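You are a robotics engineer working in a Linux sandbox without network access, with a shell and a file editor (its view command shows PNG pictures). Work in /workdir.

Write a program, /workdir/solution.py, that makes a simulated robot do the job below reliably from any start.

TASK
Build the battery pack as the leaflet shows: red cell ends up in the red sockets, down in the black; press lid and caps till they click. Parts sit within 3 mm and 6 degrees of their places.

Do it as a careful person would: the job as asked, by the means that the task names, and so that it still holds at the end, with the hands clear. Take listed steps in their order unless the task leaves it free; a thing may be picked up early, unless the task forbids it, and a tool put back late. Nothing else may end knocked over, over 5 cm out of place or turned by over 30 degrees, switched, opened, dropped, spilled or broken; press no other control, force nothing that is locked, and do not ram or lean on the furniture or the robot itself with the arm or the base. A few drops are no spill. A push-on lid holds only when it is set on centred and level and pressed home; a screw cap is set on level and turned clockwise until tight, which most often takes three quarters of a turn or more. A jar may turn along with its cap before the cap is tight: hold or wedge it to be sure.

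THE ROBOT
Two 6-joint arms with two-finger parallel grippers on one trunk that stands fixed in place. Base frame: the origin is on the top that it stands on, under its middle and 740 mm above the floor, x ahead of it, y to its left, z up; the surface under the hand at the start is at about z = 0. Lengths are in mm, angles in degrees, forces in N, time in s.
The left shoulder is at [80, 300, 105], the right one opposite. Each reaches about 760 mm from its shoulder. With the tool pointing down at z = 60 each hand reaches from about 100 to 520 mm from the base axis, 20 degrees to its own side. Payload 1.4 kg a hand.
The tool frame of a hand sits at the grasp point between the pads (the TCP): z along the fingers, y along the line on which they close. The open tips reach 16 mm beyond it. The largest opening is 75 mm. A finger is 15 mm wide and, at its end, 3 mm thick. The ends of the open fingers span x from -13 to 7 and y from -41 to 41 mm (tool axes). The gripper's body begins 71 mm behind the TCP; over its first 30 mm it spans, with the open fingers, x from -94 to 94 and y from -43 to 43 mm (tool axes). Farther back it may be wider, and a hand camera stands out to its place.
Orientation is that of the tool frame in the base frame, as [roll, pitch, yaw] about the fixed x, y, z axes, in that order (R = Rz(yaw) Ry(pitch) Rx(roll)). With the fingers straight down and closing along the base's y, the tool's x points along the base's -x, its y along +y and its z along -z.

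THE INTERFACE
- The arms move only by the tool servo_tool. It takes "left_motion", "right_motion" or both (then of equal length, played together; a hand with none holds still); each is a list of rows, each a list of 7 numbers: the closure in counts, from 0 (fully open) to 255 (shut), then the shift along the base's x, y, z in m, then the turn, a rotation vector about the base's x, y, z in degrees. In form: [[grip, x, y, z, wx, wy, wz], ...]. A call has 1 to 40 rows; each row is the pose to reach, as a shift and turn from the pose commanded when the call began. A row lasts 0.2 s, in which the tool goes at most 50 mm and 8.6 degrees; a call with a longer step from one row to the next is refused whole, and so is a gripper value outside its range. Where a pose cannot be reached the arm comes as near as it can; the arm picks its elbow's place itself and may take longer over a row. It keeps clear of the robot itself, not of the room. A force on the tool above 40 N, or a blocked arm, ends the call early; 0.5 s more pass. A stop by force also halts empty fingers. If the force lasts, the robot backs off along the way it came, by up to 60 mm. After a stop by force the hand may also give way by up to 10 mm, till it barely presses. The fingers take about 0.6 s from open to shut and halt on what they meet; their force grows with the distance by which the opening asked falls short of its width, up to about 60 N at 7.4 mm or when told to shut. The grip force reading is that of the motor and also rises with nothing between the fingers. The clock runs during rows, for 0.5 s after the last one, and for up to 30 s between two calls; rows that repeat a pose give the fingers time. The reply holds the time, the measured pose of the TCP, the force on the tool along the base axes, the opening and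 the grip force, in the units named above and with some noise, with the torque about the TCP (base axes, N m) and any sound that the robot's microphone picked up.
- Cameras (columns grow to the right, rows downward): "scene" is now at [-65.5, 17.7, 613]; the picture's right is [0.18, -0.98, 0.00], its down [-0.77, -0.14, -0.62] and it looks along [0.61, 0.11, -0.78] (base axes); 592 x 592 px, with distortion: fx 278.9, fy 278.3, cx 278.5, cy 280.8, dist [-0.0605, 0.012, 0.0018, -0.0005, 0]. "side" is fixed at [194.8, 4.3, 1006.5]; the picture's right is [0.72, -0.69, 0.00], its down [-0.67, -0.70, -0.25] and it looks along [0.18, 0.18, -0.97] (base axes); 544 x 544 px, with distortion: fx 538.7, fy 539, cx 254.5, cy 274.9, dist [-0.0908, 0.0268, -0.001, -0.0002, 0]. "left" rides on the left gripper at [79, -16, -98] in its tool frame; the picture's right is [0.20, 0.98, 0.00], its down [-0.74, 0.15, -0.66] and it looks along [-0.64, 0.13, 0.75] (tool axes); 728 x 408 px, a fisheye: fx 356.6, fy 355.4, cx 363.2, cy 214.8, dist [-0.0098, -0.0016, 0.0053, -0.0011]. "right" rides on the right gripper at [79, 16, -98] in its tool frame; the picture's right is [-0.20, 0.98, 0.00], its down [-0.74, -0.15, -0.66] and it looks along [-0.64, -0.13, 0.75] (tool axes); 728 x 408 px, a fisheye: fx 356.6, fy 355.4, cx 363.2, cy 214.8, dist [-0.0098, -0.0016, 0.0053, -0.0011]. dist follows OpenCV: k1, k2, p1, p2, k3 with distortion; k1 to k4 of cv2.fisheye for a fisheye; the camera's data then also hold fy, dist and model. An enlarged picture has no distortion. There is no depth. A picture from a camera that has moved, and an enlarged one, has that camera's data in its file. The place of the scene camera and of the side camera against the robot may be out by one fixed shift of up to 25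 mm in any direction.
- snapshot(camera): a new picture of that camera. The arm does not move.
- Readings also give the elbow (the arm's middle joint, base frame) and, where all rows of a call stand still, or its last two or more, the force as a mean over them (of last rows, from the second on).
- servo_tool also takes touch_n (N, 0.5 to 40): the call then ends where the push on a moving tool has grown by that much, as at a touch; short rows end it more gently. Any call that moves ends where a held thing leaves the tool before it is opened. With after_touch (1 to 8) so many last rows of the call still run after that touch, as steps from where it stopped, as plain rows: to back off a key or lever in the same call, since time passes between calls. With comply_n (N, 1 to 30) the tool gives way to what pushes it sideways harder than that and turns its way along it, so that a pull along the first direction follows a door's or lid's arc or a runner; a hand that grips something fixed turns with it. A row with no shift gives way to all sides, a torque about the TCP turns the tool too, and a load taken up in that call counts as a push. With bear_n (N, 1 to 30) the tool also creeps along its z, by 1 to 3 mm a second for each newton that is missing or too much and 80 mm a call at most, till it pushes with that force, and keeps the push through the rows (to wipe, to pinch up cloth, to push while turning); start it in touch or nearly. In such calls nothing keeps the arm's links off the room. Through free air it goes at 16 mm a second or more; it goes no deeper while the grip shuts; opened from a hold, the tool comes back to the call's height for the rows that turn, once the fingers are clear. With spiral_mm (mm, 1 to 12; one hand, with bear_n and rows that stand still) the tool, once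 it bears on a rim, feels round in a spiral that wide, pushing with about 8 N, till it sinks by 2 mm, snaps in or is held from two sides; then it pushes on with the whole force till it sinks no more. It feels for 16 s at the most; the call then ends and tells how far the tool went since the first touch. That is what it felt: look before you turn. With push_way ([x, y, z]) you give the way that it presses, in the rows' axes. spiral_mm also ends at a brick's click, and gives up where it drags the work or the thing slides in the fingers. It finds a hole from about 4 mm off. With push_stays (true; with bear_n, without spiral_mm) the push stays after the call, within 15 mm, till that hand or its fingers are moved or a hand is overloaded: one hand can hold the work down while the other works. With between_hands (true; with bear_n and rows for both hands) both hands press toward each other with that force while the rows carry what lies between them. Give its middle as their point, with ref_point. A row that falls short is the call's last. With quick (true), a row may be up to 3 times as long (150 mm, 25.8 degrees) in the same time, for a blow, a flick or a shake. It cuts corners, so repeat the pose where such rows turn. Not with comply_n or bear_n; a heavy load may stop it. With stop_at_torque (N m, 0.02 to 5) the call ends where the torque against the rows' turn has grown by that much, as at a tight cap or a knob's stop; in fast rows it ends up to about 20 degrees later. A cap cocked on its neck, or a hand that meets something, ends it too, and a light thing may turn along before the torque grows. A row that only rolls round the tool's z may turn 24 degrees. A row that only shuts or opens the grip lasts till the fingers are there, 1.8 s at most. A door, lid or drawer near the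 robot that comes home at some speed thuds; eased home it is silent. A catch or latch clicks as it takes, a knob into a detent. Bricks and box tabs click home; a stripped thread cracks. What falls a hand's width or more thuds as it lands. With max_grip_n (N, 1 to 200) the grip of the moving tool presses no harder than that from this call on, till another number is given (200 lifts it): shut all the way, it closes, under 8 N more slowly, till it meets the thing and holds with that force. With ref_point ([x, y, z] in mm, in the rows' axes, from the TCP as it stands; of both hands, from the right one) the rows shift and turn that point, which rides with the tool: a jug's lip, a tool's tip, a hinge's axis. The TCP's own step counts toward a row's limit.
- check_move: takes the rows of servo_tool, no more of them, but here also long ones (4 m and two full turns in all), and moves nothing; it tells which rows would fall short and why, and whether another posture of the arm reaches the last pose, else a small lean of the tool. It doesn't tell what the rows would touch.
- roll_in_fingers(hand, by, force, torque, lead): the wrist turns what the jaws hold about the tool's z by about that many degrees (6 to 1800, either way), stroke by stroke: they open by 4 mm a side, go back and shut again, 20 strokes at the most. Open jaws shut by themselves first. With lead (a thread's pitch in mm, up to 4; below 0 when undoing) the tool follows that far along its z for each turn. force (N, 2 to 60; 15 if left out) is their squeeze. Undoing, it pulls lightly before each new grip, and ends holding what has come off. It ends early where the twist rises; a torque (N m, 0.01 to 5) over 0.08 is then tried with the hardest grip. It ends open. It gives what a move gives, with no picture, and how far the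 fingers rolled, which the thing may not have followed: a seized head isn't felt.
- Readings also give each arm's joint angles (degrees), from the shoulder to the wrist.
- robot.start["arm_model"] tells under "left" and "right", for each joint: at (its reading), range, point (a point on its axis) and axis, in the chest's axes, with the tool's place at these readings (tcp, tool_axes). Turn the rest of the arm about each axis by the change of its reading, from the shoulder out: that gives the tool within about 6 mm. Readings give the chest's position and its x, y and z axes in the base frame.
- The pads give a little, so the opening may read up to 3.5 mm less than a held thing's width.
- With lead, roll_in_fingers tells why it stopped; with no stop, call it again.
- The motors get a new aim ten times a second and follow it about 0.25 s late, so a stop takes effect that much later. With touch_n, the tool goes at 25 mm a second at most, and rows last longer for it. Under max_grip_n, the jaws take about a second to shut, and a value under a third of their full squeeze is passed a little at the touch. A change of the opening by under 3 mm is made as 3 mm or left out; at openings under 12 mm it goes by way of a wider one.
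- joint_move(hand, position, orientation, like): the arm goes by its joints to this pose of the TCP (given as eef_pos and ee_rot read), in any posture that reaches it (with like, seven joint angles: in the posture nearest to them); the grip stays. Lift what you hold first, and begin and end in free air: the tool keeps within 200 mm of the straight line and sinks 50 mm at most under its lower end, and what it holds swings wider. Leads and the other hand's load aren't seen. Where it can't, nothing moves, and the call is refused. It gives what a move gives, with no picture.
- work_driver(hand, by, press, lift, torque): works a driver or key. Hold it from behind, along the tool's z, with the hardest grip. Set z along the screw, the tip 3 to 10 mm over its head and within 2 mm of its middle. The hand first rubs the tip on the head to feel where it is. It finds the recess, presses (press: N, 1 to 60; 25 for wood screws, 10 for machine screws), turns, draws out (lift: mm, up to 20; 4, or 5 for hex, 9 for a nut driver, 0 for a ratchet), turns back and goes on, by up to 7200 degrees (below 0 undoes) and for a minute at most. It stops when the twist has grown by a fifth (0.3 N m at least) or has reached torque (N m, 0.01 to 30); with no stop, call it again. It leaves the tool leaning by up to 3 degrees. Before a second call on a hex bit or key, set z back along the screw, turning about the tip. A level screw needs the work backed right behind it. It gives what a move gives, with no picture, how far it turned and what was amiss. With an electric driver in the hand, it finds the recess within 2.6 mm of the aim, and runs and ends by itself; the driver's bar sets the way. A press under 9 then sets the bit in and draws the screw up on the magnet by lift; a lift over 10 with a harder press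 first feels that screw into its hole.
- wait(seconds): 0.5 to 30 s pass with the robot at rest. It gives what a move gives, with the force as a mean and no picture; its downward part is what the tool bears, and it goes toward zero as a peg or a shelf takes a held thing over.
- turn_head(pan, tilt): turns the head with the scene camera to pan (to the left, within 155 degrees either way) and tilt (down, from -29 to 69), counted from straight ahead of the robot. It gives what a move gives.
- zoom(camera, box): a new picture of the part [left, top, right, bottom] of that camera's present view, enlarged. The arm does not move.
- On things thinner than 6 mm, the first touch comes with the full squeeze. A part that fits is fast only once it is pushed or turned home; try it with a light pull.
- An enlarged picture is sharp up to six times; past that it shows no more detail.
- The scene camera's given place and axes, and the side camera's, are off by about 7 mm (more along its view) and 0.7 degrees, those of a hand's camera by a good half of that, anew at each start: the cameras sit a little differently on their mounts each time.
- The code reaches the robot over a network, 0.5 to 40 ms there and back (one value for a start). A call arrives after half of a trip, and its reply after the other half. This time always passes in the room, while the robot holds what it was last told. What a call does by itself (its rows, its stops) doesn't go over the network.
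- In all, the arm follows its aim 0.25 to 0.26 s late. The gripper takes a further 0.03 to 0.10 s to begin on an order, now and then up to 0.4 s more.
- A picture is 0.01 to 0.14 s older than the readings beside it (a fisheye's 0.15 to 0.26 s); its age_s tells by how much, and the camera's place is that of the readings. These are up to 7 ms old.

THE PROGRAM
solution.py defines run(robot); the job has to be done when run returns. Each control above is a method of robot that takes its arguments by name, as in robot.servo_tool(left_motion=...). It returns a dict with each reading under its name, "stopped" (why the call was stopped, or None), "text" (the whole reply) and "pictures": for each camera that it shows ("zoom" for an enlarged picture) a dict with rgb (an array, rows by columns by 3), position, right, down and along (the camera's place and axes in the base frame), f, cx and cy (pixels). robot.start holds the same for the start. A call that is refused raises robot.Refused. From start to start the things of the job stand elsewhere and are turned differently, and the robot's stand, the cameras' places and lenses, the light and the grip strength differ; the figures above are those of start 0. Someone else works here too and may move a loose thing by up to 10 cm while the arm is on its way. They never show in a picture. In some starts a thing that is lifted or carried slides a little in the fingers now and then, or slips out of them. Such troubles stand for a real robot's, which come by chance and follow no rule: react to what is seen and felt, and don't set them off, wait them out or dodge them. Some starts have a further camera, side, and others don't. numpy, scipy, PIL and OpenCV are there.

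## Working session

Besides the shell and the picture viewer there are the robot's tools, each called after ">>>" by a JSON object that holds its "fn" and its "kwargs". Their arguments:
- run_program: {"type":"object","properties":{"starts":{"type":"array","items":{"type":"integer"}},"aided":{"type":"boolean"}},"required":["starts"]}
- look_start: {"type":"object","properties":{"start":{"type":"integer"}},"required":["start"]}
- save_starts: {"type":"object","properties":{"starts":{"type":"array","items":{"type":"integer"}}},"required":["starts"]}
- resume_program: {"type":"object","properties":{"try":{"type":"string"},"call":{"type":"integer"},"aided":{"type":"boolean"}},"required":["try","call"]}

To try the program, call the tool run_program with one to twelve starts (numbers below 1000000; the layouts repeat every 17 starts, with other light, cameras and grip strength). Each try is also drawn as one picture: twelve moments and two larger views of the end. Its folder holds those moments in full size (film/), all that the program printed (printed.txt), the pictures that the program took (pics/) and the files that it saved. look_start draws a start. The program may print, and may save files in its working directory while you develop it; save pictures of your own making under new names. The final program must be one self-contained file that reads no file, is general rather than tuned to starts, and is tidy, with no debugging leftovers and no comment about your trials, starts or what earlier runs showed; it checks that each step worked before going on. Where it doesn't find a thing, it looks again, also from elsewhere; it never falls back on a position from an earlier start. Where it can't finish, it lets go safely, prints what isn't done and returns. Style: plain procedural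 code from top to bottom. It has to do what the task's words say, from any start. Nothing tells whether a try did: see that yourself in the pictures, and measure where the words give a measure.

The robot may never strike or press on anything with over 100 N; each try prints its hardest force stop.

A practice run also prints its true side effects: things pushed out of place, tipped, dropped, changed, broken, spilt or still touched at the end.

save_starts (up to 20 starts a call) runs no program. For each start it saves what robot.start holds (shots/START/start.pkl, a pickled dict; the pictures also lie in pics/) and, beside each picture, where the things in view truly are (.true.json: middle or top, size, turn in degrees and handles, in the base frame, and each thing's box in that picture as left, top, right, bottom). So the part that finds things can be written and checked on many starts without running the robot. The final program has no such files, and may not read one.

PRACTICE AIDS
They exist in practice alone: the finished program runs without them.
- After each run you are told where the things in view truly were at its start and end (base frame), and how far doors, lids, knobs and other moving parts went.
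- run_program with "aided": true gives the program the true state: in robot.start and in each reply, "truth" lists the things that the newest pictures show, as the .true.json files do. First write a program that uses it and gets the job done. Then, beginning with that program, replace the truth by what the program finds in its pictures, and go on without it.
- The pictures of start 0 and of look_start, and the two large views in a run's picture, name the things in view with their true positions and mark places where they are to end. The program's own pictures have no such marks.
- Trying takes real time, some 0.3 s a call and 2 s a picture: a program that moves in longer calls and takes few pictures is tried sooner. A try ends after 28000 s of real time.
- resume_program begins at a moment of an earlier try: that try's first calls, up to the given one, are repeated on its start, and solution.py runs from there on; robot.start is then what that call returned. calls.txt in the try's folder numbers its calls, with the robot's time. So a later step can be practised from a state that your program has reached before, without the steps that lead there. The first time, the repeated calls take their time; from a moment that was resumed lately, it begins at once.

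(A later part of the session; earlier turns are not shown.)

```bash
cd /workdir/dev; wc -l p*.py; cat p0_base.py p1_kin.py
```

```text
   127 p0_base.py
    75 p1_kin.py
   175 p2_shapes.py
   229 p3_fit.py
   181 p4_belief.py
    68 p5_look.py
   238 p6_find.py
   185 p7_room.py
   265 p8_plan.py
   150 p9_move.py
   246 pA_watch.py
   360 pB_job.py
  2299 total
import numpy as np
import cv2
from scipy.spatial import ConvexHull
from scipy.spatial.transform import Rotation

EX, EY, EZ = np.eye(3)


# ---------------------------------------------------------------- poses (4 x 4, mm)

def unit(v):
    v = np.asarray(v, float)
    return v / np.maximum(np.linalg.norm(v, axis=-1, keepdims=True), 1e-12)


def pose(R=None, p=(0, 0, 0)):
    T = np.eye(4)
    if R is not None:
        T[:3, :3] = R
    T[:3, 3] = p
    return T


def shift(x, y, z):
    return pose(None, (x, y, z))


def turn(axis, degrees):
    return pose(Rotation.from_rotvec(unit(axis) * np.radians(degrees)).as_matrix())


def flat(x, y, yaw, z=0.0):
    return shift(x, y, z) @ turn(EZ, yaw)


def inv(T):
    return np.linalg.inv(T)


def apply(T, points):
    return np.asarray(points, float) @ T[:3, :3].T + T[:3, 3]


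def rotvec(R):
    return Rotation.from_matrix(R[..., :3, :3]).as_rotvec(degrees=True)


def twist(v):
    """Pose from a shift (mm) and a rotation vector (degrees)."""
    return pose(Rotation.from_rotvec(v[3:], degrees=True).as_matrix(), v[:3])


def untwist(T):
    return np.r_[T[:3, 3], rotvec(T)]


def gap(A, B):
    """Distance and angle between two poses."""
    return np.linalg.norm(A[:3, 3] - B[:3, 3]), np.linalg.norm(rotvec(A[:3, :3] @ B[:3, :3].T))


def yaw_of(T):
    return np.degrees(np.arctan2(T[1, 0], T[0, 0]))


def angle(a, b):
    return np.degrees(np.arccos(np.clip(np.sum(unit(a) * unit(b), axis=-1), -1, 1)))


def wrap(a, period=360.0):
    return (a + period / 2) % period - period / 2


def blend(A, B, t):
    R = Rotation.from_rotvec(t * rotvec(B[:3, :3] @ A[:3, :3].T), degrees=True).as_matrix() @ A[:3, :3]
    return pose(R, A[:3, 3] + t * (B[:3, 3] - A[:3, 3]))


# ---------------------------------------------------------------- cameras

def camera_pose(pic):
    U, _, Vt = np.linalg.svd(np.c_[pic["right"], pic["down"], pic["along"]])
    return pose(U @ Vt, pic["position"])


def project(pic, P):
    """Pixels of points that are given in the camera's frame."""
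    x, y, z = P[..., 0], P[..., 1], P[..., 2]
    k = pic.get("dist")
    if pic.get("model") == "fisheye":
        r = np.maximum(np.hypot(x, y), 1e-9)
        t = np.minimum(np.arctan2(r, z), 1.6)
        t2 = t * t
        s = t * (1 + t2 * (k[0] + t2 * (k[1] + t2 * (k[2] + t2 * k[3])))) / r
        u, v = x * s, y * s
    else:
        z = np.maximum(z, 1e-3)
        u, v = np.clip(x / z, -50, 50), np.clip(y / z, -50, 50)
        if k is not None:
            r2 = np.minimum(u * u + v * v, 4.0)
            s = 1 + r2 * (k[0] + r2 * (k[1] + r2 * k[4]))
            u, v = (u * s + 2 * k[2] * u * v + k[3] * (r2 + 2 * u * u),
                    v * s + k[2] * (r2 + 2 * v * v) + 2 * k[3] * u * v)
    return np.stack([pic["f"] * u + pic["cx"], pic.get("fy", pic["f"]) * v + pic["cy"]], -1)


def rays(pic, pixels):
    """Unit directions, in the camera's frame, of the given pixels."""
    pixels = np.asarray(pixels, float).reshape(-1, 1, 2)
    K = np.array([[pic["f"], 0, pic["cx"]], [0, pic.get("fy", pic["f"]), pic["cy"]], [0, 0, 1]])
    if pic.get("model") == "fisheye":
        uv = (pixels[:, 0] - K[:2, 2]) / K[[0, 1], [0, 1]]
        d = np.maximum(np.linalg.norm(uv, axis=1), 1e-9)
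        t, k = d.copy(), pic["dist"]
        for _ in range(6):
            t2 = t * t
            t = d / (1 + t2 * (k[0] + t2 * (k[1] + t2 * (k[2] + t2 * k[3]))))
        return np.c_[uv * (np.sin(t) / d)[:, None], np.cos(t)]
    uv = cv2.undistortPoints(pixels, K, np.asarray(pic.get("dist", np.zeros(5)), float))[:, 0]
    return unit(np.c_[uv, np.ones(len(uv))])


def on_level(pic, C, pixels, z):
    """Where pixels of a camera at pose C meet the level z."""
    d = rays(pic, pixels) @ C[:3, :3].T
    return C[:3, 3] + d * ((z - C[2, 3]) / np.minimum(d[:, 2], -1e-3))[:, None]


# ---------------------------------------------------------------- the arms' kinematics
# Joints as used here: swing, shoulder, elbow, wrist pitch, wrist yaw, roll; alike for both arms.

HANDS = ("left", "right")
FOOT = {"left": np.array([60.0, 300.0, 105.0]), "right": np.array([60.0, -300.0, 105.0])}
SIGN = {"left": -1.0, "right": 1.0}
SHOULDER_OUT, UPPER_ARM, FOREARM, FOREARM_UP, WRIST = 20.0, 264.0, 245.0, 60.0, 73.95
TCP_AT = np.array([44.0, 0.0, 166.3])
LIMITS = {"left": np.array([[-173, -88, 2, -88, -88, -118], [148, 118, 175, 88, 88, 118]], float),
          "right": np.array([[-148, -88, 2, -88, -88, -118], [173, 118, 175, 88, 88, 118]], float)}


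def joints_of(hand, reading):
    q, s = reading[hand + "_joint angles"], SIGN[hand]
    return np.array([s * q[0], q[1], q[3], q[4], s * (q[5] - 90), s * q[6]])


def pose_of(hand, reading):
    return pose(Rotation.from_euler("xyz", reading[hand + "_ee_rot"], degrees=True).as_matrix(),
                reading[hand + "_eef_pos"])


def spin(axis, degrees):
    a = np.radians(degrees)
    R = np.zeros(np.shape(a) + (3, 3))
    i, j = (axis + 1) % 3, (axis + 2) % 3
    R[..., axis, axis] = 1
    R[..., i, i] = R[..., j, j] = np.cos(a)
    R[..., j, i] = np.sin(a)
    R[..., i, j] = -R[..., j, i]
    return R


def links(hand, q):
    """Frames of upper arm, forearm, wrist and tool, for one or many postures."""
    q = np.asarray(q, float)
    F = np.zeros(q.shape[:-1] + (4, 4, 4))
    F[..., 3, 3] = 1
    R = spin(2, q[..., 0])
    p = FOOT[hand] + R[..., 0] * SHOULDER_OUT
    for i, step in enumerate(([0, 0, UPPER_ARM], [-FOREARM_UP, 0, FOREARM], [0, 0, WRIST])):
        R = R @ spin(1, q[..., i + 1])
        F[..., i, :3, :3], F[..., i, :3, 3] = R, p
        p = p + R @ np.array(step, float)
    R = R @ spin(0, q[..., 4]) @ spin(2, q[..., 5])
    F[..., 3, :3, :3], F[..., 3, :3, 3] = R, p + R @ TCP_AT
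    return F


def forward(hand, q):
    return links(hand, q)[..., 3, :, :]


def backward(hand, T, offsets=np.zeros(6)):
    """Postures for one or many tool poses, and the degrees left to the nearest limit (below 0: out of reach)."""
    R = T[..., :3, :3]
    w = T[..., :3, 3] - R @ TCP_AT - FOOT[hand]
    swing = np.degrees(np.arctan2(w[..., 1], w[..., 0]))
    M = spin(2, -swing) @ R
    yaw = np.degrees(np.arcsin(np.clip(-M[..., 1, 2], -1, 1)))
    roll = np.degrees(np.arctan2(M[..., 1, 0], M[..., 1, 1]))
    pitch = np.arctan2(M[..., 0, 2], M[..., 2, 2])
    x = np.hypot(w[..., 0], w[..., 1]) - SHOULDER_OUT - WRIST * np.sin(pitch)
    z = w[..., 2] - WRIST * np.cos(pitch)
    fore = np.hypot(FOREARM, FOREARM_UP)
    c = (x * x + z * z - UPPER_ARM ** 2 - fore ** 2) / (2 * UPPER_ARM * fore)
    bend = np.arccos(np.clip(c, -1, 1))
    shoulder = np.degrees(np.arctan2(x, z) - np.arctan2(fore * np.sin(bend), UPPER_ARM + fore * np.cos(bend)))
    elbow = np.degrees(bend + np.arctan2(FOREARM_UP, FOREARM))
    q = np.stack([swing, shoulder, elbow, wrap(np.degrees(pitch) - shoulder - elbow), yaw, roll], -1) - offsets
    room = np.minimum(q - LIMITS[hand][0], LIMITS[hand][1] - q).min(-1)
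    room = np.minimum(room, np.where(c > 1, -10 - 100 * (c - 1), (np.degrees(bend) - max(offsets[2], 0) - 10) / 2))
    return q, np.minimum(room, (np.hypot(w[..., 0], w[..., 1]) - 30) / 4)
```

```bash
cd /workdir/dev; cat pB_job.py
```

```text
# ---------------------------------------------------------------- taking up, setting down, pressing and shoving

RISES = ((60, 0), (40, 30), (0, 60), (0, 40), (30, 0), (0, 20))
FEELING = ((0, 0), (0, 0), (1.3, 0), (-1.3, 0), (0, 1.3), (0, -1.3), (1.6, 1.6), (-1.6, -1.6), (1.6, -1.6), (-1.6, 1.6))
CLICKING = ("lid",) + CAPS


def spoken(thing):
    return thing["kind"].replace("_", " ")


def known(*things):
    return all(named(thing["name"]) is thing for thing in things)


def lift_of(thing):
    """How far a thing has to rise to be free of where it stands."""
    low = apply(place_of(thing), SHAPES[thing["kind"]]["points"])[:, 2].min()
    return 12.0 if low < 2.5 else 30.0 if thing["kind"] == "cell" else 24.0


def workable(hand, T, opening, lift, thing):
    T = T[None]
    return np.isfinite(ease(hand, T, lift)[0] + tightness(hand, T, opening, lift, obstacles(hand, (thing["name"],)))[0])


def withdraw(hand):
    """Takes the empty hand back from where it worked."""
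    near = tool_of(hand) @ shift(0, 0, -30)
    return glide(hand, near, over(hand, near, jaws_of(hand), ((40, 30),) + RISES), step=20.0)


def approach(hand, thing, tool, opening, lift, short=0.0):
    """Takes the hand, looking again and again, to a tool pose at a thing, or so far short above it.
    Gives that pose as it then stands, or None if the hand did not get there."""
    name, grasp = thing["name"], inv(place_of(thing)) @ tool

    def aim(back):
        return shift(0, 0, short) @ place_of(thing) @ grasp @ shift(0, 0, -back)

    if abs(jaws_of(hand) - opening) > 1.5:
        set_jaws(hand, opening)
    high, sightings = over(hand, aim(30), opening, RISES), 0
    if not travel(hand, postures(hand, high)[0]):
        return None
    for back in (None, 30, 16):
        arrived = back is None or (glide(hand, aim(back), step=20.0) and np.linalg.norm(force_on(hand)) < 16)
        sightings += bool(arrived and look(hand, name)[name])
        if not sightings and known(thing):
            sightings += bool(look_from_head(place_of(thing)[:3, 3], 60, name)[name])
        distance, degrees = gap(aim(0), tool) if known(thing) else (np.inf, 0)
        if not (arrived and sightings and distance < 40 and degrees < 25 and workable(hand, place_of(thing) @ grasp, opening, lift, thing)):
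            trace("not seen or not workable", name, arrived, sightings, distance, degrees, state=True)
            thing["unseen"] = thing.get("unseen", 0) + (not sightings)
            if back:
                glide(hand, high)
            return None
    trace("before touching", name, state=True)
    if settle(hand, aim(16), 0.8) and glide(hand, aim(0), step=5.0, touch_n=20.0):
        return place_of(thing) @ grasp
    withdraw(hand)
    return None


def take_up(move):
    """Grips a thing and lifts it. Tells whether it is in the hand."""
    hand, thing, grasp, lift = move["hand"], move["thing"], move["grasp"], move["start"]["lift"]
    opening = move["width"] + PICK_PLAY
    thing["T"] = inv(frame_of(thing["on"])) @ move["at"]
    if approach(hand, thing, move["at"] @ grasp, opening, lift) is None:
        return False
    set_jaws(hand, 0)
    if not -4.5 < jaws_of(hand) - move["width"] < 2:
        trace("bad width", jaws_of(hand), move["width"])
        set_jaws(hand, opening)
        withdraw(hand)
        loosen(thing, MOVED)
        return False
    note_grip(hand, thing, move["width"], grasp)
    return glide(hand, shift(0, 0, lift) @ tool_of(hand), step=10.0) and still_held(hand)


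def note_grip(hand, thing, width, grasp):
    """The pads centre and square what they grip, and may shift it a little along themselves."""
    hand_over(thing, hand)
    thing.update(seat=None, width=width)
    H = np.eye(len(BELIEF["cov"]))[BELIEF["rows"][thing["name"]]]
    loosen(thing, variances(0.3, 4, 0.3, 5, 0.7, 5))
    axis = thing["T"][:3, :3] @ grasp[:3, 1]
    middle = apply(thing["T"], apply(grasp, [0, 0, PAD_END]))
    H = inv(lever(shift(*middle))) @ lever(shift(*thing["T"][:3, 3])) @ H
    info = np.diag([0, 1 / 0.2 ** 2, 0, 1 / 0.5 ** 2, 0, 1 / 0.5 ** 2])
    correct(H, info, info @ np.r_[0, -middle[1], 0, np.degrees(np.cross(axis, EY))])


def still_held(hand):
    thing = held_by(hand)
    if thing and jaws_of(hand) < thing["width"] - 6:
        print("The %s slipped out of the %s hand." % (spoken(thing), hand))
        forget(thing)
    return held_by(hand) is not None


def lower(hand, aim, sink):
    """Lowers the held thing from just over its place. Tells whether it got all the way in."""
    up = max(sink - 6.0, -2.0)
    while True:
        arrived = glide(hand, shift(0, 0, up) @ aim, step=4.0, touch_n=22.0)
        left = tool_of(hand)[2, 3] - aim[2, 3]
        trace("lower", round(up, 1), "left", round(left, 1), force_on(hand))
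        if not arrived or up < -5 or (up < 0 and left < 1.5) or (left - up > 4 and force_on(hand)[2] > 10):
            return left < (2.5 if sink else 6.0)
        up = -1.5 if left < sink - 4 and up > 0 else up - 4


def line_up(hand, thing, base, height, aim):
    """Looks at the held thing and at what it goes on, from a height over its place. Tells whether both are where they should be."""
    things = [thing] + [base] * (base is not None)
    names = [t["name"] for t in things]
    if height is not None and not (settle(hand, aim(height)) and still_held(hand)):
        return False
    loosen(thing, variances([0.15] * 3, [0.25] * 3))
    verdicts = look(hand, *names)
    if height is not None and base and known(base) and (thing["kind"] not in ("cell", "bridge") or not all(verdicts[name] for name in names)):
        look_from_head(place_of(thing)[:3, 3], 40 + SHAPES[thing["kind"]]["radius"], *names)
    if verdicts[names[0]] is False:
        loosen(thing, SLID)
    return known(*things) and verdicts[names[0]] is not False


def set_down(move):
    """Puts the held thing in its place, lets go and draws back. Tells whether it sits there."""
    hand, goal, thing = move["hand"], move["goal"], move["thing"]
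    base, sink, clicks = named(goal.get("base")), goal["sink"], NOW["clicks"]
    local, opening = inv(frame_of(goal.get("base"))) @ move["to"], thing["width"] + goal["play"]

    def aim(up=0.0):
        return shift(0, 0, up) @ frame_of(goal.get("base")) @ local @ inv(thing["T"])

    def ready(height):
        return line_up(hand, thing, base, height, aim) and workable(hand, aim(), opening, goal["lift"], thing)

    high = over(hand, aim(goal["lift"]), jaws_of(hand), ((0, 40), (0, 25), (25, 10), (0, 12)))
    if not (travel(hand, postures(hand, high)[0]) and still_held(hand) and ready(None)):
        trace("not ready high", thing["name"], state=True)
        return False
    placed = False
    for x, y in (FEELING if base else FEELING[:2]) if ready(goal["lift"]) else ():
        if not ready(sink + 3) or not settle(hand, shift(x, y, 0) @ aim(sink + 3)):
            break
        trace("before lowering", thing["name"], np.sqrt(np.diag(doubt(thing["name"], goal.get("base"), place_of(thing)))), state=True)
        placed = lower(hand, shift(x, y, 0) @ aim(), sink) and still_held(hand)
        if placed or not glide(hand, aim(sink + 3), step=6.0):
            break
        loosen(thing, variances([0.6] * 3, [1.5] * 3))
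    if not placed:
        trace("not placed", thing["name"], state=True)
        glide(hand, shift(0, 0, goal["lift"]) @ tool_of(hand), high, step=10.0)
        return False
    hand_over(thing, goal.get("base"))
    enlist(thing["name"], variances([0.7] * 3, [1.5] * 3))
    thing.update(T=local, clicked=NOW["clicks"] > clicks)
    drive(hand, [blend(ARMS[hand]["read"], ARMS[hand]["aim"], 0.25)], still=0)
    set_jaws(hand, opening)
    withdraw(hand)
    return sits(hand, thing, base, local, goal.get("seat"))


def sits(hand, thing, base, local, seat):
    """Checks by eye that a thing that was let go is where it was put, and only then counts its seat as filled."""
    names, middle = [thing["name"]] + [base["name"]] * (base is not None), SHAPES[thing["kind"]]["middle"]
    for attempt in range(3):
        verdict = (look_from_head(place_of(thing)[:3, 3], 90, *names) if attempt == 1 else look(hand, *names))[names[0]]
        if not known(thing):
            return False
        distance = np.linalg.norm(apply(thing["T"], middle) - apply(local, middle))
        degrees = angle(thing["T"][:3, 2], local[:3, 2]) if thing["kind"] in ROUND else gap(thing["T"], local)[1]
        trace("after release", thing["name"], verdict, round(distance, 1), round(degrees, 1), state=True)
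        if not seat or (verdict and distance < 2.8 and degrees < 5.5):
            break
    if verdict is False:
        forget(thing)
    elif seat and (distance < 3.5 and degrees < 7):
        thing["seat"] = seat
    elif seat:
        hand_over(thing, None)
    return thing["seat"] == seat and known(thing)


def press(thing):
    """Presses a seated thing with the shut fingertips, ever harder, till it clicks. Tells whether it did."""
    hand, tool = plan_press(thing) or (None, None)
    tool = hand and approach(hand, thing, tool, 0.0, 8, 4.0)
    if tool is None:
        return False
    clicks = NOW["clicks"]
    glide(hand, tool, step=2.0)
    for force in (12, 20, 28, 36, 44, 54):
        stopped = drive(hand, [bearing(hand, tool, force)], step=4.0)["stopped"]
        trace("pressing", force, force_on(hand), tool_of(hand)[:3, 3] - tool[:3, 3], NOW["clicks"] - clicks, state=True)
        if stopped or NOW["clicks"] > clicks:
            break
    thing["clicked"] = NOW["clicks"] > clicks
    glide(hand, tool, shift(0, 0, 8) @ tool, step=8.0)
    withdraw(hand)
    look(hand, thing["name"], "holder")
    return thing["clicked"]


def shove(move):
    """Slides a thing over the bench, and looks for it anew. Tells whether the hand made the whole stroke."""
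    hand, thing, opening = move["hand"], move["thing"], move["opening"]
    tool = approach(hand, thing, move["tool"], opening, 8, 0.0 if opening else 5.0)
    if tool is None:
        return False
    way = [shift(*share * move["slide"]) @ tool for share in np.linspace(0, 1, 6)]
    if opening:
        set_jaws(hand, 0)
        done = glide(hand, *[shift(0, 0, 2) @ T for T in way], way[-1], step=10.0)
        set_jaws(hand, opening)
    else:
        done = not drive(hand, [bearing(hand, T, 5.0) for T in way], step=6.0)["stopped"]
        glide(hand, shift(0, 0, 8) @ tool_of(hand), step=8.0)
    withdraw(hand)
    forget(thing)
    look(hand)
    trace("after shove", thing["name"], state=True)
    return done


# ---------------------------------------------------------------- the job

def open_seats():
    """The empty places of the first step that isn't done."""
    for step in SEATS:
        seats = [seat for seat in step if not any(thing["seat"] == seat["name"] for thing in THINGS + ASIDE)]
        if seats:
            return seats
    return []


def unclicked():
    return [thing for thing in THINGS + ASIDE if thing["seat"] and thing["kind"] in CLICKING and not thing["clicked"]]


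def in_hand():
    return next((thing for thing in THINGS if thing["on"] in HANDS), None)


def start_at(thing):
    return station(thing["kind"], place_of(thing), lift_of(thing), PICK_PLAY, 2.0 * thing["failures"], thing=thing)


def plan_aside(thing):
    """The move that sets a held thing down on the bench."""
    return plan(thing["kind"], [start_at(thing)], [stop for stop in stopovers(thing) if "base" not in stop])


def next_move(seats):
    """The best move toward filling one of the places, the far ones first."""
    holder, held, kinds = place_of(named("holder")), in_hand(), [seat["kind"] for seat in seats]
    if held and (held["failures"] > 2 or held["kind"] not in kinds):
        return plan_aside(held)
    loose = [held] if held else [t for t in THINGS if t["kind"] in kinds and not t["seat"]]
    if not loose:
        return None
    kind = min(loose, key=lambda t: (t["failures"], t["kind"] == "black_cap"))["kind"]
    starts, seats = [start_at(t) for t in loose if t["kind"] == kind], [seat for seat in seats if seat["kind"] == kind]
    foot = FOOT[held["on"] if held else min(HANDS, key=lambda hand: np.linalg.norm(FOOT[hand] - holder[:3, 3]))]
    away = np.array([np.linalg.norm((holder @ seat["T"])[:3, 3] - foot) for seat in seats])
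    goals = [station(kind, holder @ seat["T"], seat["sink"] + 8, DROP_PLAY, cost, seat=seat["name"], sink=seat["sink"], base="holder")
             for seat, cost in zip(seats, np.minimum((away.max() - away) / 15, 3))]
    move = plan(kind, starts, goals)
    if move is None or move["cost"] > 14:
        moves = [plan(kind, [start], goals, stopovers(start["thing"])) for start in starts]
        move = min((m for m in moves if m), key=lambda m: m["cost"], default=None)
    if move is None and held:
        return plan_aside(held)
    if move is None or (move["thing"]["failures"] > 2 and not held):
        shoves = [plan_shove(thing) for thing in loose]
        move = min((m for m in shoves if m), key=lambda m: m["cost"], default=move)
    return move


def carry_out(move):
    thing = move["thing"]
    trace("MOVE", move["hand"], thing["name"], thing["on"], place_of(thing)[:3, 3], *(("slide", move["slide"], "tilt", round(angle(-EZ, move["tool"][:3, 2]))) if "slide" in move else ("->", move["goal"].get("seat") or move["goal"].get("base"), move["to"][:3, 3], "tilt", round(angle(-EZ, (move["at"] @ move["grasp"])[:3, 2])), round(angle(-EZ, (move["to"] @ move["grasp"])[:3, 2])), "grasp", move["grasp"][:3, 3])))
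    worked = shove(move) if "slide" in move else set_down(move) if thing["on"] in HANDS else take_up(move)
    if not worked and in_hand():
        drive(move["hand"], [], still=4)
        still_held(move["hand"])
    thing["failures"] = 0 if worked else thing["failures"] + 1
    if thing.get("unseen", 0) > 1 and known(thing) and thing["on"] is None:
        GHOSTS.append((thing["kind"], thing["T"][:3, 3]))
        forget(thing)


def search():
    scan_round()
    peek_round()


def work():
    """Goes on step by step till all is done, or till nothing has come of many tries."""
    tries, missed, done = 0, sum(map(lacking, KIT)), 0
    while (open_seats() or unclicked()) and tries < 24:
        trace("state", keep=True)
        if sum(map(lacking, KIT)) > missed and not in_hand() or not named("holder"):
            search()
            missed, tries = sum(map(lacking, KIT)), tries + 2
        elif unclicked():
            thing = unclicked()[0]
            trace("MOVE press", thing["name"])
            thing["failures"] = 0 if press(thing) else thing["failures"] + 1
            if thing["failures"] > 2 and known(thing):
                thing.update(seat=None, failures=0)
        else:
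            move = next_move(open_seats())
            if move:
                carry_out(move)
            else:
                search()
                tries += 6
        missed, filled = min(missed, sum(map(lacking, KIT))), sum(bool(t["seat"]) + t["clicked"] for t in THINGS + ASIDE)
        tries, done = 0 if filled > done else tries + 1, max(done, filled)


def finish():
    """Lets go of what is still held, takes the hands away and tells how things stand."""
    for _ in range(2):
        move = in_hand() and plan_aside(in_hand())
        if move:
            set_down(move)
    if in_hand():
        hand = in_hand()["on"]
        glide(hand, shift(0, 0, -tool_of(hand)[2, 3]) @ tool_of(hand), step=5.0, touch_n=14.0)
        forget(in_hand())
        set_jaws(hand, 75)
        withdraw(hand)
    for hand in HANDS:
        park(hand)
    filled = [thing["seat"] for thing in THINGS + ASIDE]
    undone = [seat["name"] for step in SEATS for seat in step if seat["name"] not in filled]
    undone += ["click of the " + spoken(thing) for thing in unclicked()]
    print("Not done: " + "; ".join(undone) + "." if undone else "The pack is built.")


def run(robot):
    ROBOT.update(robot=robot, head=robot.start["head pan, tilt"])
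    begin(robot.start)
    fold_arms()
    find_in(picture("scene"), ["leaflet"], 0.25)
    spread_arms()
    scan_round()
    get_bearings()
    peek_round()
    work()
    finish()
```

```bash
cd /workdir/dev; cat p8_plan.py
```

```text
# ---------------------------------------------------------------- choosing grasps, and places to change the grasp
# A hold is: the closing axis, the width, places for the middle of the pads' ends, and a cost.

HOLDS = dict(
    cell=[(EY, 18, [(0, 0, z)], cost) for z, cost in ((23, 0), (-23, 0), (11, 0.2), (-11, 0.2), (0, 0.4))],
    red_cap=[(EY, 18, [(0, 0, 3)], 0), (EY, 18, [(0, 0, -1)], 0.3)],
    bridge=[(EX, 14, [(0, 0, 20.2), (0, 0, 22.7)], 0), (EY, 30, [(0, 0, 20.2), (0, 0, 22.7)], 0.4),
            (EX, 14, [(0, y, 22.7) for y in (-9, 9)], 1), (EX, 26, [(0, y, z) for y in (-22, 0, 22) for z in (4, 10.5)], 2),
            (EY, 62, [(x, 0, z) for x in (-6, 0, 6) for z in (2, 10.5)], 2.5), (EZ, 22, [(x, 0, 11) for x in (-2, 2)], 2.5)],
    lid=[(EY, 40, [(0, 0, 8), (0, 0, 10.5)], 0), (EY, 40, [(x, 0, z) for x in (-25, 25) for z in (8, 10.5)], 1.5)],
    board=[(EY, 44, [(x, 0, z) for x in (-3.5, -1.5, 1.5, 3.5) for z in (38, 48)], 0.3), (EX, 14, [(0, 0, 47)], 0)])
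HOLDS["black_cap"] = HOLDS["red_cap"]
PAD_END = 10.0
PICK_PLAY, DROP_PLAY = 10.0, 6.0


def grasps_of(kind):
    """Tool poses in the thing's frame, at which only the pads meet it."""
    found, own = [], packed([(SHAPES[kind], np.eye(4))])
    for axis, width, points, cost in HOLDS[kind]:
        first = EX if axis[2] else EZ
        for y in (axis, -axis) if axis[2] else (axis,):
            for lean in range(0, 360, 5 if kind in CAPS + ("board",) else 10):
                z = apply(turn(axis, lean), -first)
                for point in points:
                    found += [(pose(np.c_[np.cross(y, z), y, z], point - (PAD_END + back) * z), width, cost + 0.15 * abs(back))
                              for back in ((0, 2.5) if kind in ROUND else (0,))]
    T, width, cost = (np.array(v) for v in zip(*found))
    free = np.zeros(len(T), bool)
    for w in np.unique(width):
        balls = hand_balls("left", w + 2.5)
        free[width == w] = distances(carried(T[width == w], balls), balls[:, 3], own, 2.0) > 0.4
    return dict(T=T[free], width=width[free], cost=cost[free])


GRASPS = {kind: grasps_of(kind) for kind in HOLDS}


def twins(kind, T):
    """The poses in which the thing looks and works the same."""
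    if kind in ROUND and abs(T[2, 2]) > 0.8:
        return T @ np.array([turn(EZ, a) for a in range(0, 360, 15)])
    if kind in ROUND:
        y = unit(np.cross(EZ, T[:3, 2]))
        T = pose(np.c_[np.cross(y, T[:3, 2]), y, T[:3, 2]], T[:3, 3])
    return np.array([T, T @ turn(EZ, 180)])


def station(kind, T, lift, play, cost=0.0, **more):
    """A place where a thing may be taken up or set down, rising straight up by lift, the jaws that much wider than it."""
    return dict(poses=twins(kind, T), lift=lift, play=play, cost=cost, **more)


def ease(hand, T, lift):
    """What it costs the arm to work at each tool pose, the things left aside; endless where it can't."""
    cost = np.full(len(T), np.inf)
    corners = np.array([[6.5, 0, 16, 0.8], [-6.2, 0, 16, 0.8], [-86, 0, -61, 12], [87, 0, -108, 20]])
    k = np.flatnonzero((T[:, 2, 2] < -0.3) & (T[:, 2, :3] @ corners[:, :3].T + T[:, 2, 3:] > corners[:, 3]).all(1))
    room = postures(hand, T[k])[1]
    k, room = k[room > 2], room[room > 2]
    for step in (shift(0, 0, lift) @ T[k], T[k] @ shift(0, 0, -30)):
        room = np.minimum(room, postures(hand, step)[1] + 1)
    tilt = np.degrees(np.arccos(-T[k, 2, 2].clip(-1, 1)))
    cost[k] = np.where(room > 2, 12 / np.maximum(room, 1) + (tilt / 45) ** 2, np.inf)
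    return cost


def tightness(hand, T, opening, lift, solids):
    """What it costs to work so near to other things; endless where the arm would touch them."""
    balls, clear, k = hand_balls(hand, opening), np.full(len(T), 10.0), np.arange(len(T))
    for step in (T, T @ shift(0, 0, -14), shift(0, 0, lift) @ T, T @ shift(0, 0, -30)):
        if len(k):
            near, height = clearance(hand, postures(hand, step[k])[0], balls, solids, 10.0)
            clear[k] = np.minimum(clear[k], np.where(near < height - 1e-3, near, 2.5 * height))
            k = k[clear[k] > 0.7]
    return np.where(clear > 0.7, 4 / np.maximum(clear, 0.7), np.inf)


def cheapest_chain(costs, starts, goals):
    """Stations and grips (hand and grasp), in turn, on the cheapest way from one of the first to one of the next stations."""
    first, last, between = costs[:starts], costs[starts:starts + goals], costs[starts + goals:]
    to_go, steps = last.min(0), []
    for _ in range(3 if len(between) else 0):
        onward = between + to_go
        via = between + onward.min(1, keepdims=True) + 5
        steps.append((np.where(via.min(0) < to_go, via.argmin(0), -1), onward.argmin(1)))
        to_go = np.minimum(to_go, via.min(0))
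    begin_at, grip = np.unravel_index(np.argmin(first + to_go), first.shape)
    total, chain = first[begin_at, grip] + to_go[grip], [(begin_at, grip)]
    for stop, next_grip in steps[::-1]:
        if stop[grip] >= 0:
            chain += [(starts + goals + stop[grip], grip), (starts + goals + stop[grip], next_grip[stop[grip]])]
            grip = chain[-1][1]
    return total, chain + [(starts + last[:, grip].argmin(), grip)]


def plan(kind, starts, goals, between=()):
    """The first move on the cheapest way from a start to a goal: hand, grasp, both stations and the thing's poses there."""
    stations, grasps, thing = starts + goals + list(between), GRASPS[kind], starts[0]["thing"]
    if thing["on"] in HANDS:
        grasps = dict(T=np.vstack([grasps["T"], [inv(thing["T"])]]), width=np.r_[grasps["width"], thing["width"]], cost=np.r_[grasps["cost"], 0])
    n = len(grasps["T"])
    eases = [np.hstack([ease(hand, (s["poses"][:, None] @ grasps["T"]).reshape(-1, 4, 4), s["lift"]).reshape(-1, n)
                        + grasps["cost"] / 2 + s["cost"] for hand in HANDS]) for s in stations]
    checked = np.zeros((len(stations), 2 * n), bool)
    if thing["on"] in HANDS:
        eases[0][:], checked[0] = np.where(np.arange(2 * n) == (1 + HANDS.index(thing["on"])) * n - 1, 0, np.inf), True
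    costs = np.array([e.min(0) for e in eases])
    solids = {}
    for rounds in range(300):
        total, chain = cheapest_chain(costs, len(starts), len(goals))
        if not np.isfinite(total):
            return None
        doubtful = [(i, chain[j ^ 1][0], grip) for j, (i, grip) in enumerate(chain) if not checked[i, grip]]
        if not doubtful:
            (a, grip), (b, _) = chain[:2]
            trace("plan", kind, "rounds", rounds, "moves", len(chain) // 2, "cost", round(float(total), 1), [round(float(costs[c]), 1) for c in chain])
            return dict(hand=HANDS[grip // n], grasp=grasps["T"][grip % n], width=grasps["width"][grip % n], start=stations[a],
                        thing=stations[a]["thing"],
                        goal=stations[b], at=stations[a]["poses"][eases[a][:, grip].argmin()], cost=total,
                        to=stations[b]["poses"][eases[b][:, grip].argmin()])
        for i, partner, grip in doubtful:
            hand, s = HANDS[grip // n], stations[i]
            alike = np.flatnonzero(~checked[i] & (np.arange(2 * n) // n == grip // n) & np.isfinite(costs[i] + costs[partner])
                                   & np.tile(grasps["width"] == grasps["width"][grip % n], 2))
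            grips = np.union1d(alike[np.argsort((costs[i] + costs[partner])[alike])[:max(8, 60 // len(s["poses"]))]], [grip])
            twin, column = np.nonzero(np.isfinite(eases[i][:, grips]))
            column = grips[column]
            without = tuple(t["thing"]["name"] for t in (starts if len(starts) == 1 else [s]) if "thing" in t)
            if (hand, without) not in solids:
                solids[hand, without] = obstacles(hand, without)
            eases[i][twin, column] += tightness(hand, s["poses"][twin] @ grasps["T"][column % n],
                                                grasps["width"][grip % n] + s["play"], s["lift"], solids[hand, without])
            costs[i], checked[i, grips] = eases[i].min(0), True
    return None


def free_spots(thing, count=9):
    """Bare places on the bench, well away from other things and from each other, and handy for the arms."""
    points = np.mgrid[90:600:15, -600:601:15].reshape(2, -1).T
    points = np.c_[points, np.full(len(points), 8.0)]
    size = SHAPES[thing["kind"]]["radius"]
    seen = cv2.blur(BARE.astype(np.float32), (7, 7))[bench_cells(points)]
    points = points[(seen > 0.6) & (bench_room(points) > size + 50) & within_work(points)]
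    scene = [part for part, t in zip(whole_scene(), THINGS) if t is not thing and t["on"] not in HANDS]
    room = distances(points[:, None], 0.0, packed(scene + [(STANDS, np.eye(4)), (WALL, place_of(named("leaflet")))]), 200.0) - size
    reach = np.array([np.linalg.norm(points[:, :2] - FOOT[hand][:2], axis=1) for hand in HANDS])
    merit = np.minimum(room, 80) - 0.4 * np.abs(reach - 330).min(0) + 25 * (reach.max(0) < 520)
    merit[room < 18] = -np.inf
    spots = []
    while len(spots) < count and np.isfinite(merit.max(initial=-np.inf)):
        spots.append(points[merit.argmax(), :2])
        merit[np.linalg.norm(points[:, :2] - spots[-1], axis=1) < 70] = -np.inf
    return spots


def stopovers(thing):
    """Stations at which a thing may be set down for a new grasp."""
    kind, found = thing["kind"], []
    for x, y in free_spots(thing):
        for R, period in LYING[kind][:1 if kind in ("lid", "board") else 3]:
            found += [station(kind, flat(x, y, yaw) @ resting(kind, R), 12, PICK_PLAY, 0.5 * (kind == "cell"), sink=0)
                      for yaw in range(0, max(period, 1), 20)]
    if kind == "board" and named("stand"):
        found.append(station(kind, place_of(named("stand")) @ shift(0, 0, STAND_FLOOR), 20 - STAND_FLOOR + 8, DROP_PLAY, 1.0,
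                             sink=20 - STAND_FLOOR, base="stand"))
    return found


STAND_FLOOR = 6.0


def seats():
    """The job, step by step: the kind of thing, its pose on the holder and how deep it sinks onto or into its place."""
    steps = [[("cell", shift(x, ROW_Y, 39.5) @ OVER, 18.0) for x in COLUMNS],
             [("cell", shift(x, -ROW_Y, 39.5), 18.0) for x in COLUMNS],
             [("bridge", shift(x, 0, 63.0), 9.0) for x in COLUMNS],
             [("board", shift(SLOT_X, 0, 7.0), 18.0)],
             [("lid", shift(0, 0, 86.8), 7.5)],
             [("red_cap", shift(TERMINAL_X, -ROW_Y, DECK + 11.7), 9.0), ("black_cap", shift(TERMINAL_X, ROW_Y, DECK + 11.7), 9.0)]]
    return [[dict(kind=kind, T=T, sink=sink, name="%s at (%d, %d)" % (kind.replace("_", " "), T[0, 3], T[1, 3]))
             for kind, T, sink in step] for step in steps]


SEATS = seats()


# ---------------------------------------------------------------- working with the fingertips

LEANS = np.array([turn(EZ, way) @ turn(EY, 180 - tilt) @ turn(EZ, roll) for tilt in (0, 10, 20, 30, 38, 45, 52, 60, 66)
                  for way in range(0, 360 if tilt else 1, 15) for roll in range(0, 360, 15)])


def top_of(thing):
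    """The point of a thing that lies straight over its middle."""
    T, form = place_of(thing), SHAPES[thing["kind"]]
    above = apply(T, form["middle"] + [0, 0, 16 * (thing["kind"] == "board")]) + 100 * EZ
    return above - EZ * cast([(shape([s for s in form["solids"] if not s["mark"]]), T)], above, -EZ[None])[0][0]


def pointing_at(point):
    """Tool poses at which the lowest corner of the shut fingertips is at a point."""
    T = LEANS.copy()
    corner = np.c_[np.clip(-T[:, 2, :2] / 0.15, -1, 1) * [6.3, 3.1], np.full(len(T), 16.0)]
    T[:, :3, 3] = point - np.einsum("nij,nj->ni", T[:, :3, :3], corner)
    return T


def pinching(thing, opening):
    """Tool poses at which the pads, closing level from any side, have a thing between them."""
    T, form = LEANS[np.abs(LEANS[:, 2, 1]) < 0.01].copy(), SHAPES[thing["kind"]]
    T[:, :3, 3] = apply(place_of(thing), form["middle"]) + EZ - PAD_END * T[:, :3, 2]
    balls = hand_balls("left", opening)
    return T[distances(carried(T, balls), balls[:, 3], packed([(form, place_of(thing))]), 10.0) > 4]


def handiest(hand, T, opening, solids, cost=0.0, most=50):
    """The easiest of many tool poses, with their costs; only those at which the arm touches nothing."""
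    cost = cost + ease(hand, T, 8)
    k = np.argsort(cost)[:8 * most]
    k = k[np.isfinite(cost[k])]
    k = np.r_[k[:most // 2], k[most // 2::5]]
    cost = cost[k] + tightness(hand, T[k], opening, 8, solids)
    order = np.argsort(cost)[:min(most, np.isfinite(cost).sum())]
    return T[k[order]], cost[order]


def plan_press(thing):
    """The hand and the tool pose for pressing on a thing's top."""
    T, found = pointing_at(top_of(thing)), []
    for hand in HANDS:
        detour = np.abs(postures(hand, T)[0] - posture_of(hand)).max(1) / 100
        noise = thing["failures"] * np.random.default_rng(thing["failures"]).random(len(T))
        poses, costs = handiest(hand, T, 0.0, obstacles(hand, (thing["name"],)), detour + noise + (1 + T[:, 2, 2]) * 4)
        found += [(cost, hand, tool) for tool, cost in zip(poses, costs) if backward(hand, bearing(hand, tool, 45))[1] > 0][:1]
    return min(found, key=lambda entry: entry[0])[1:] if found else None


def plan_shove(thing):
    """A way to slide a thing that can't be taken up to a better place: a round one pinched, a flat one under the fingertips."""
    opening = 46.0 if thing["kind"] in ROUND else 0.0
    tools = pinching(thing, opening) if opening else pointing_at(top_of(thing))
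    points = apply(place_of(thing), SKINS[thing["kind"]]["points"][:120])
    others = packed([part for part, t in zip(whole_scene(), THINGS) if t is not thing] + [(STANDS, UP)])
    slides = np.array([apply(turn(EZ, way), length * EX) for way in range(0, 360, 15) for length in (35, 60, 90, 125, 160)])
    shares = np.array([0, 0.1, 0.25, 0.4, 0.55, 0.7, 0.85, 1])
    room = np.array([distances(points + share * slides[:, None], 0.0, others) for share in shares])
    free = np.all(room >= np.minimum(room[0] - 1.5 + 8 * shares[:, None], 7), 0)
    ends = points.mean(0) + slides
    free &= (bench_room(ends) > 70) & (cv2.blur(BARE.astype(np.float32), (5, 5))[bench_cells(ends)] > 0.3)
    reach = np.min([np.abs(np.linalg.norm(ends[:, :2] - FOOT[hand][:2], axis=1) - 360) for hand in HANDS], 0)
    price = (np.maximum(reach, 80) - 2 * np.minimum(room[-1], 45) + 0.1 * np.linalg.norm(slides, axis=1)) / 25
    found = []
    for hand in HANDS:
        solids = obstacles(hand, (thing["name"],))
        T, costs = handiest(hand, tools, opening, solids, most=30)
        for i in [i for i in np.argsort(price) if free[i]][:25] if len(T) else ():
            total = costs + price[i] + 0.5 * ease(hand, shift(*slides[i]) @ T, 8)
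            for share in (0.25, 0.5, 0.75, 1):
                k = np.flatnonzero(np.isfinite(total))
                total[k] += tightness(hand, shift(*share * slides[i]) @ T[k], opening, 8, solids) / 4
            found.append(dict(cost=total.min(), hand=hand, thing=thing, tool=T[total.argmin()], slide=slides[i], opening=opening))
    return min((move for move in found if np.isfinite(move["cost"])), key=lambda move: move["cost"], default=None)
```

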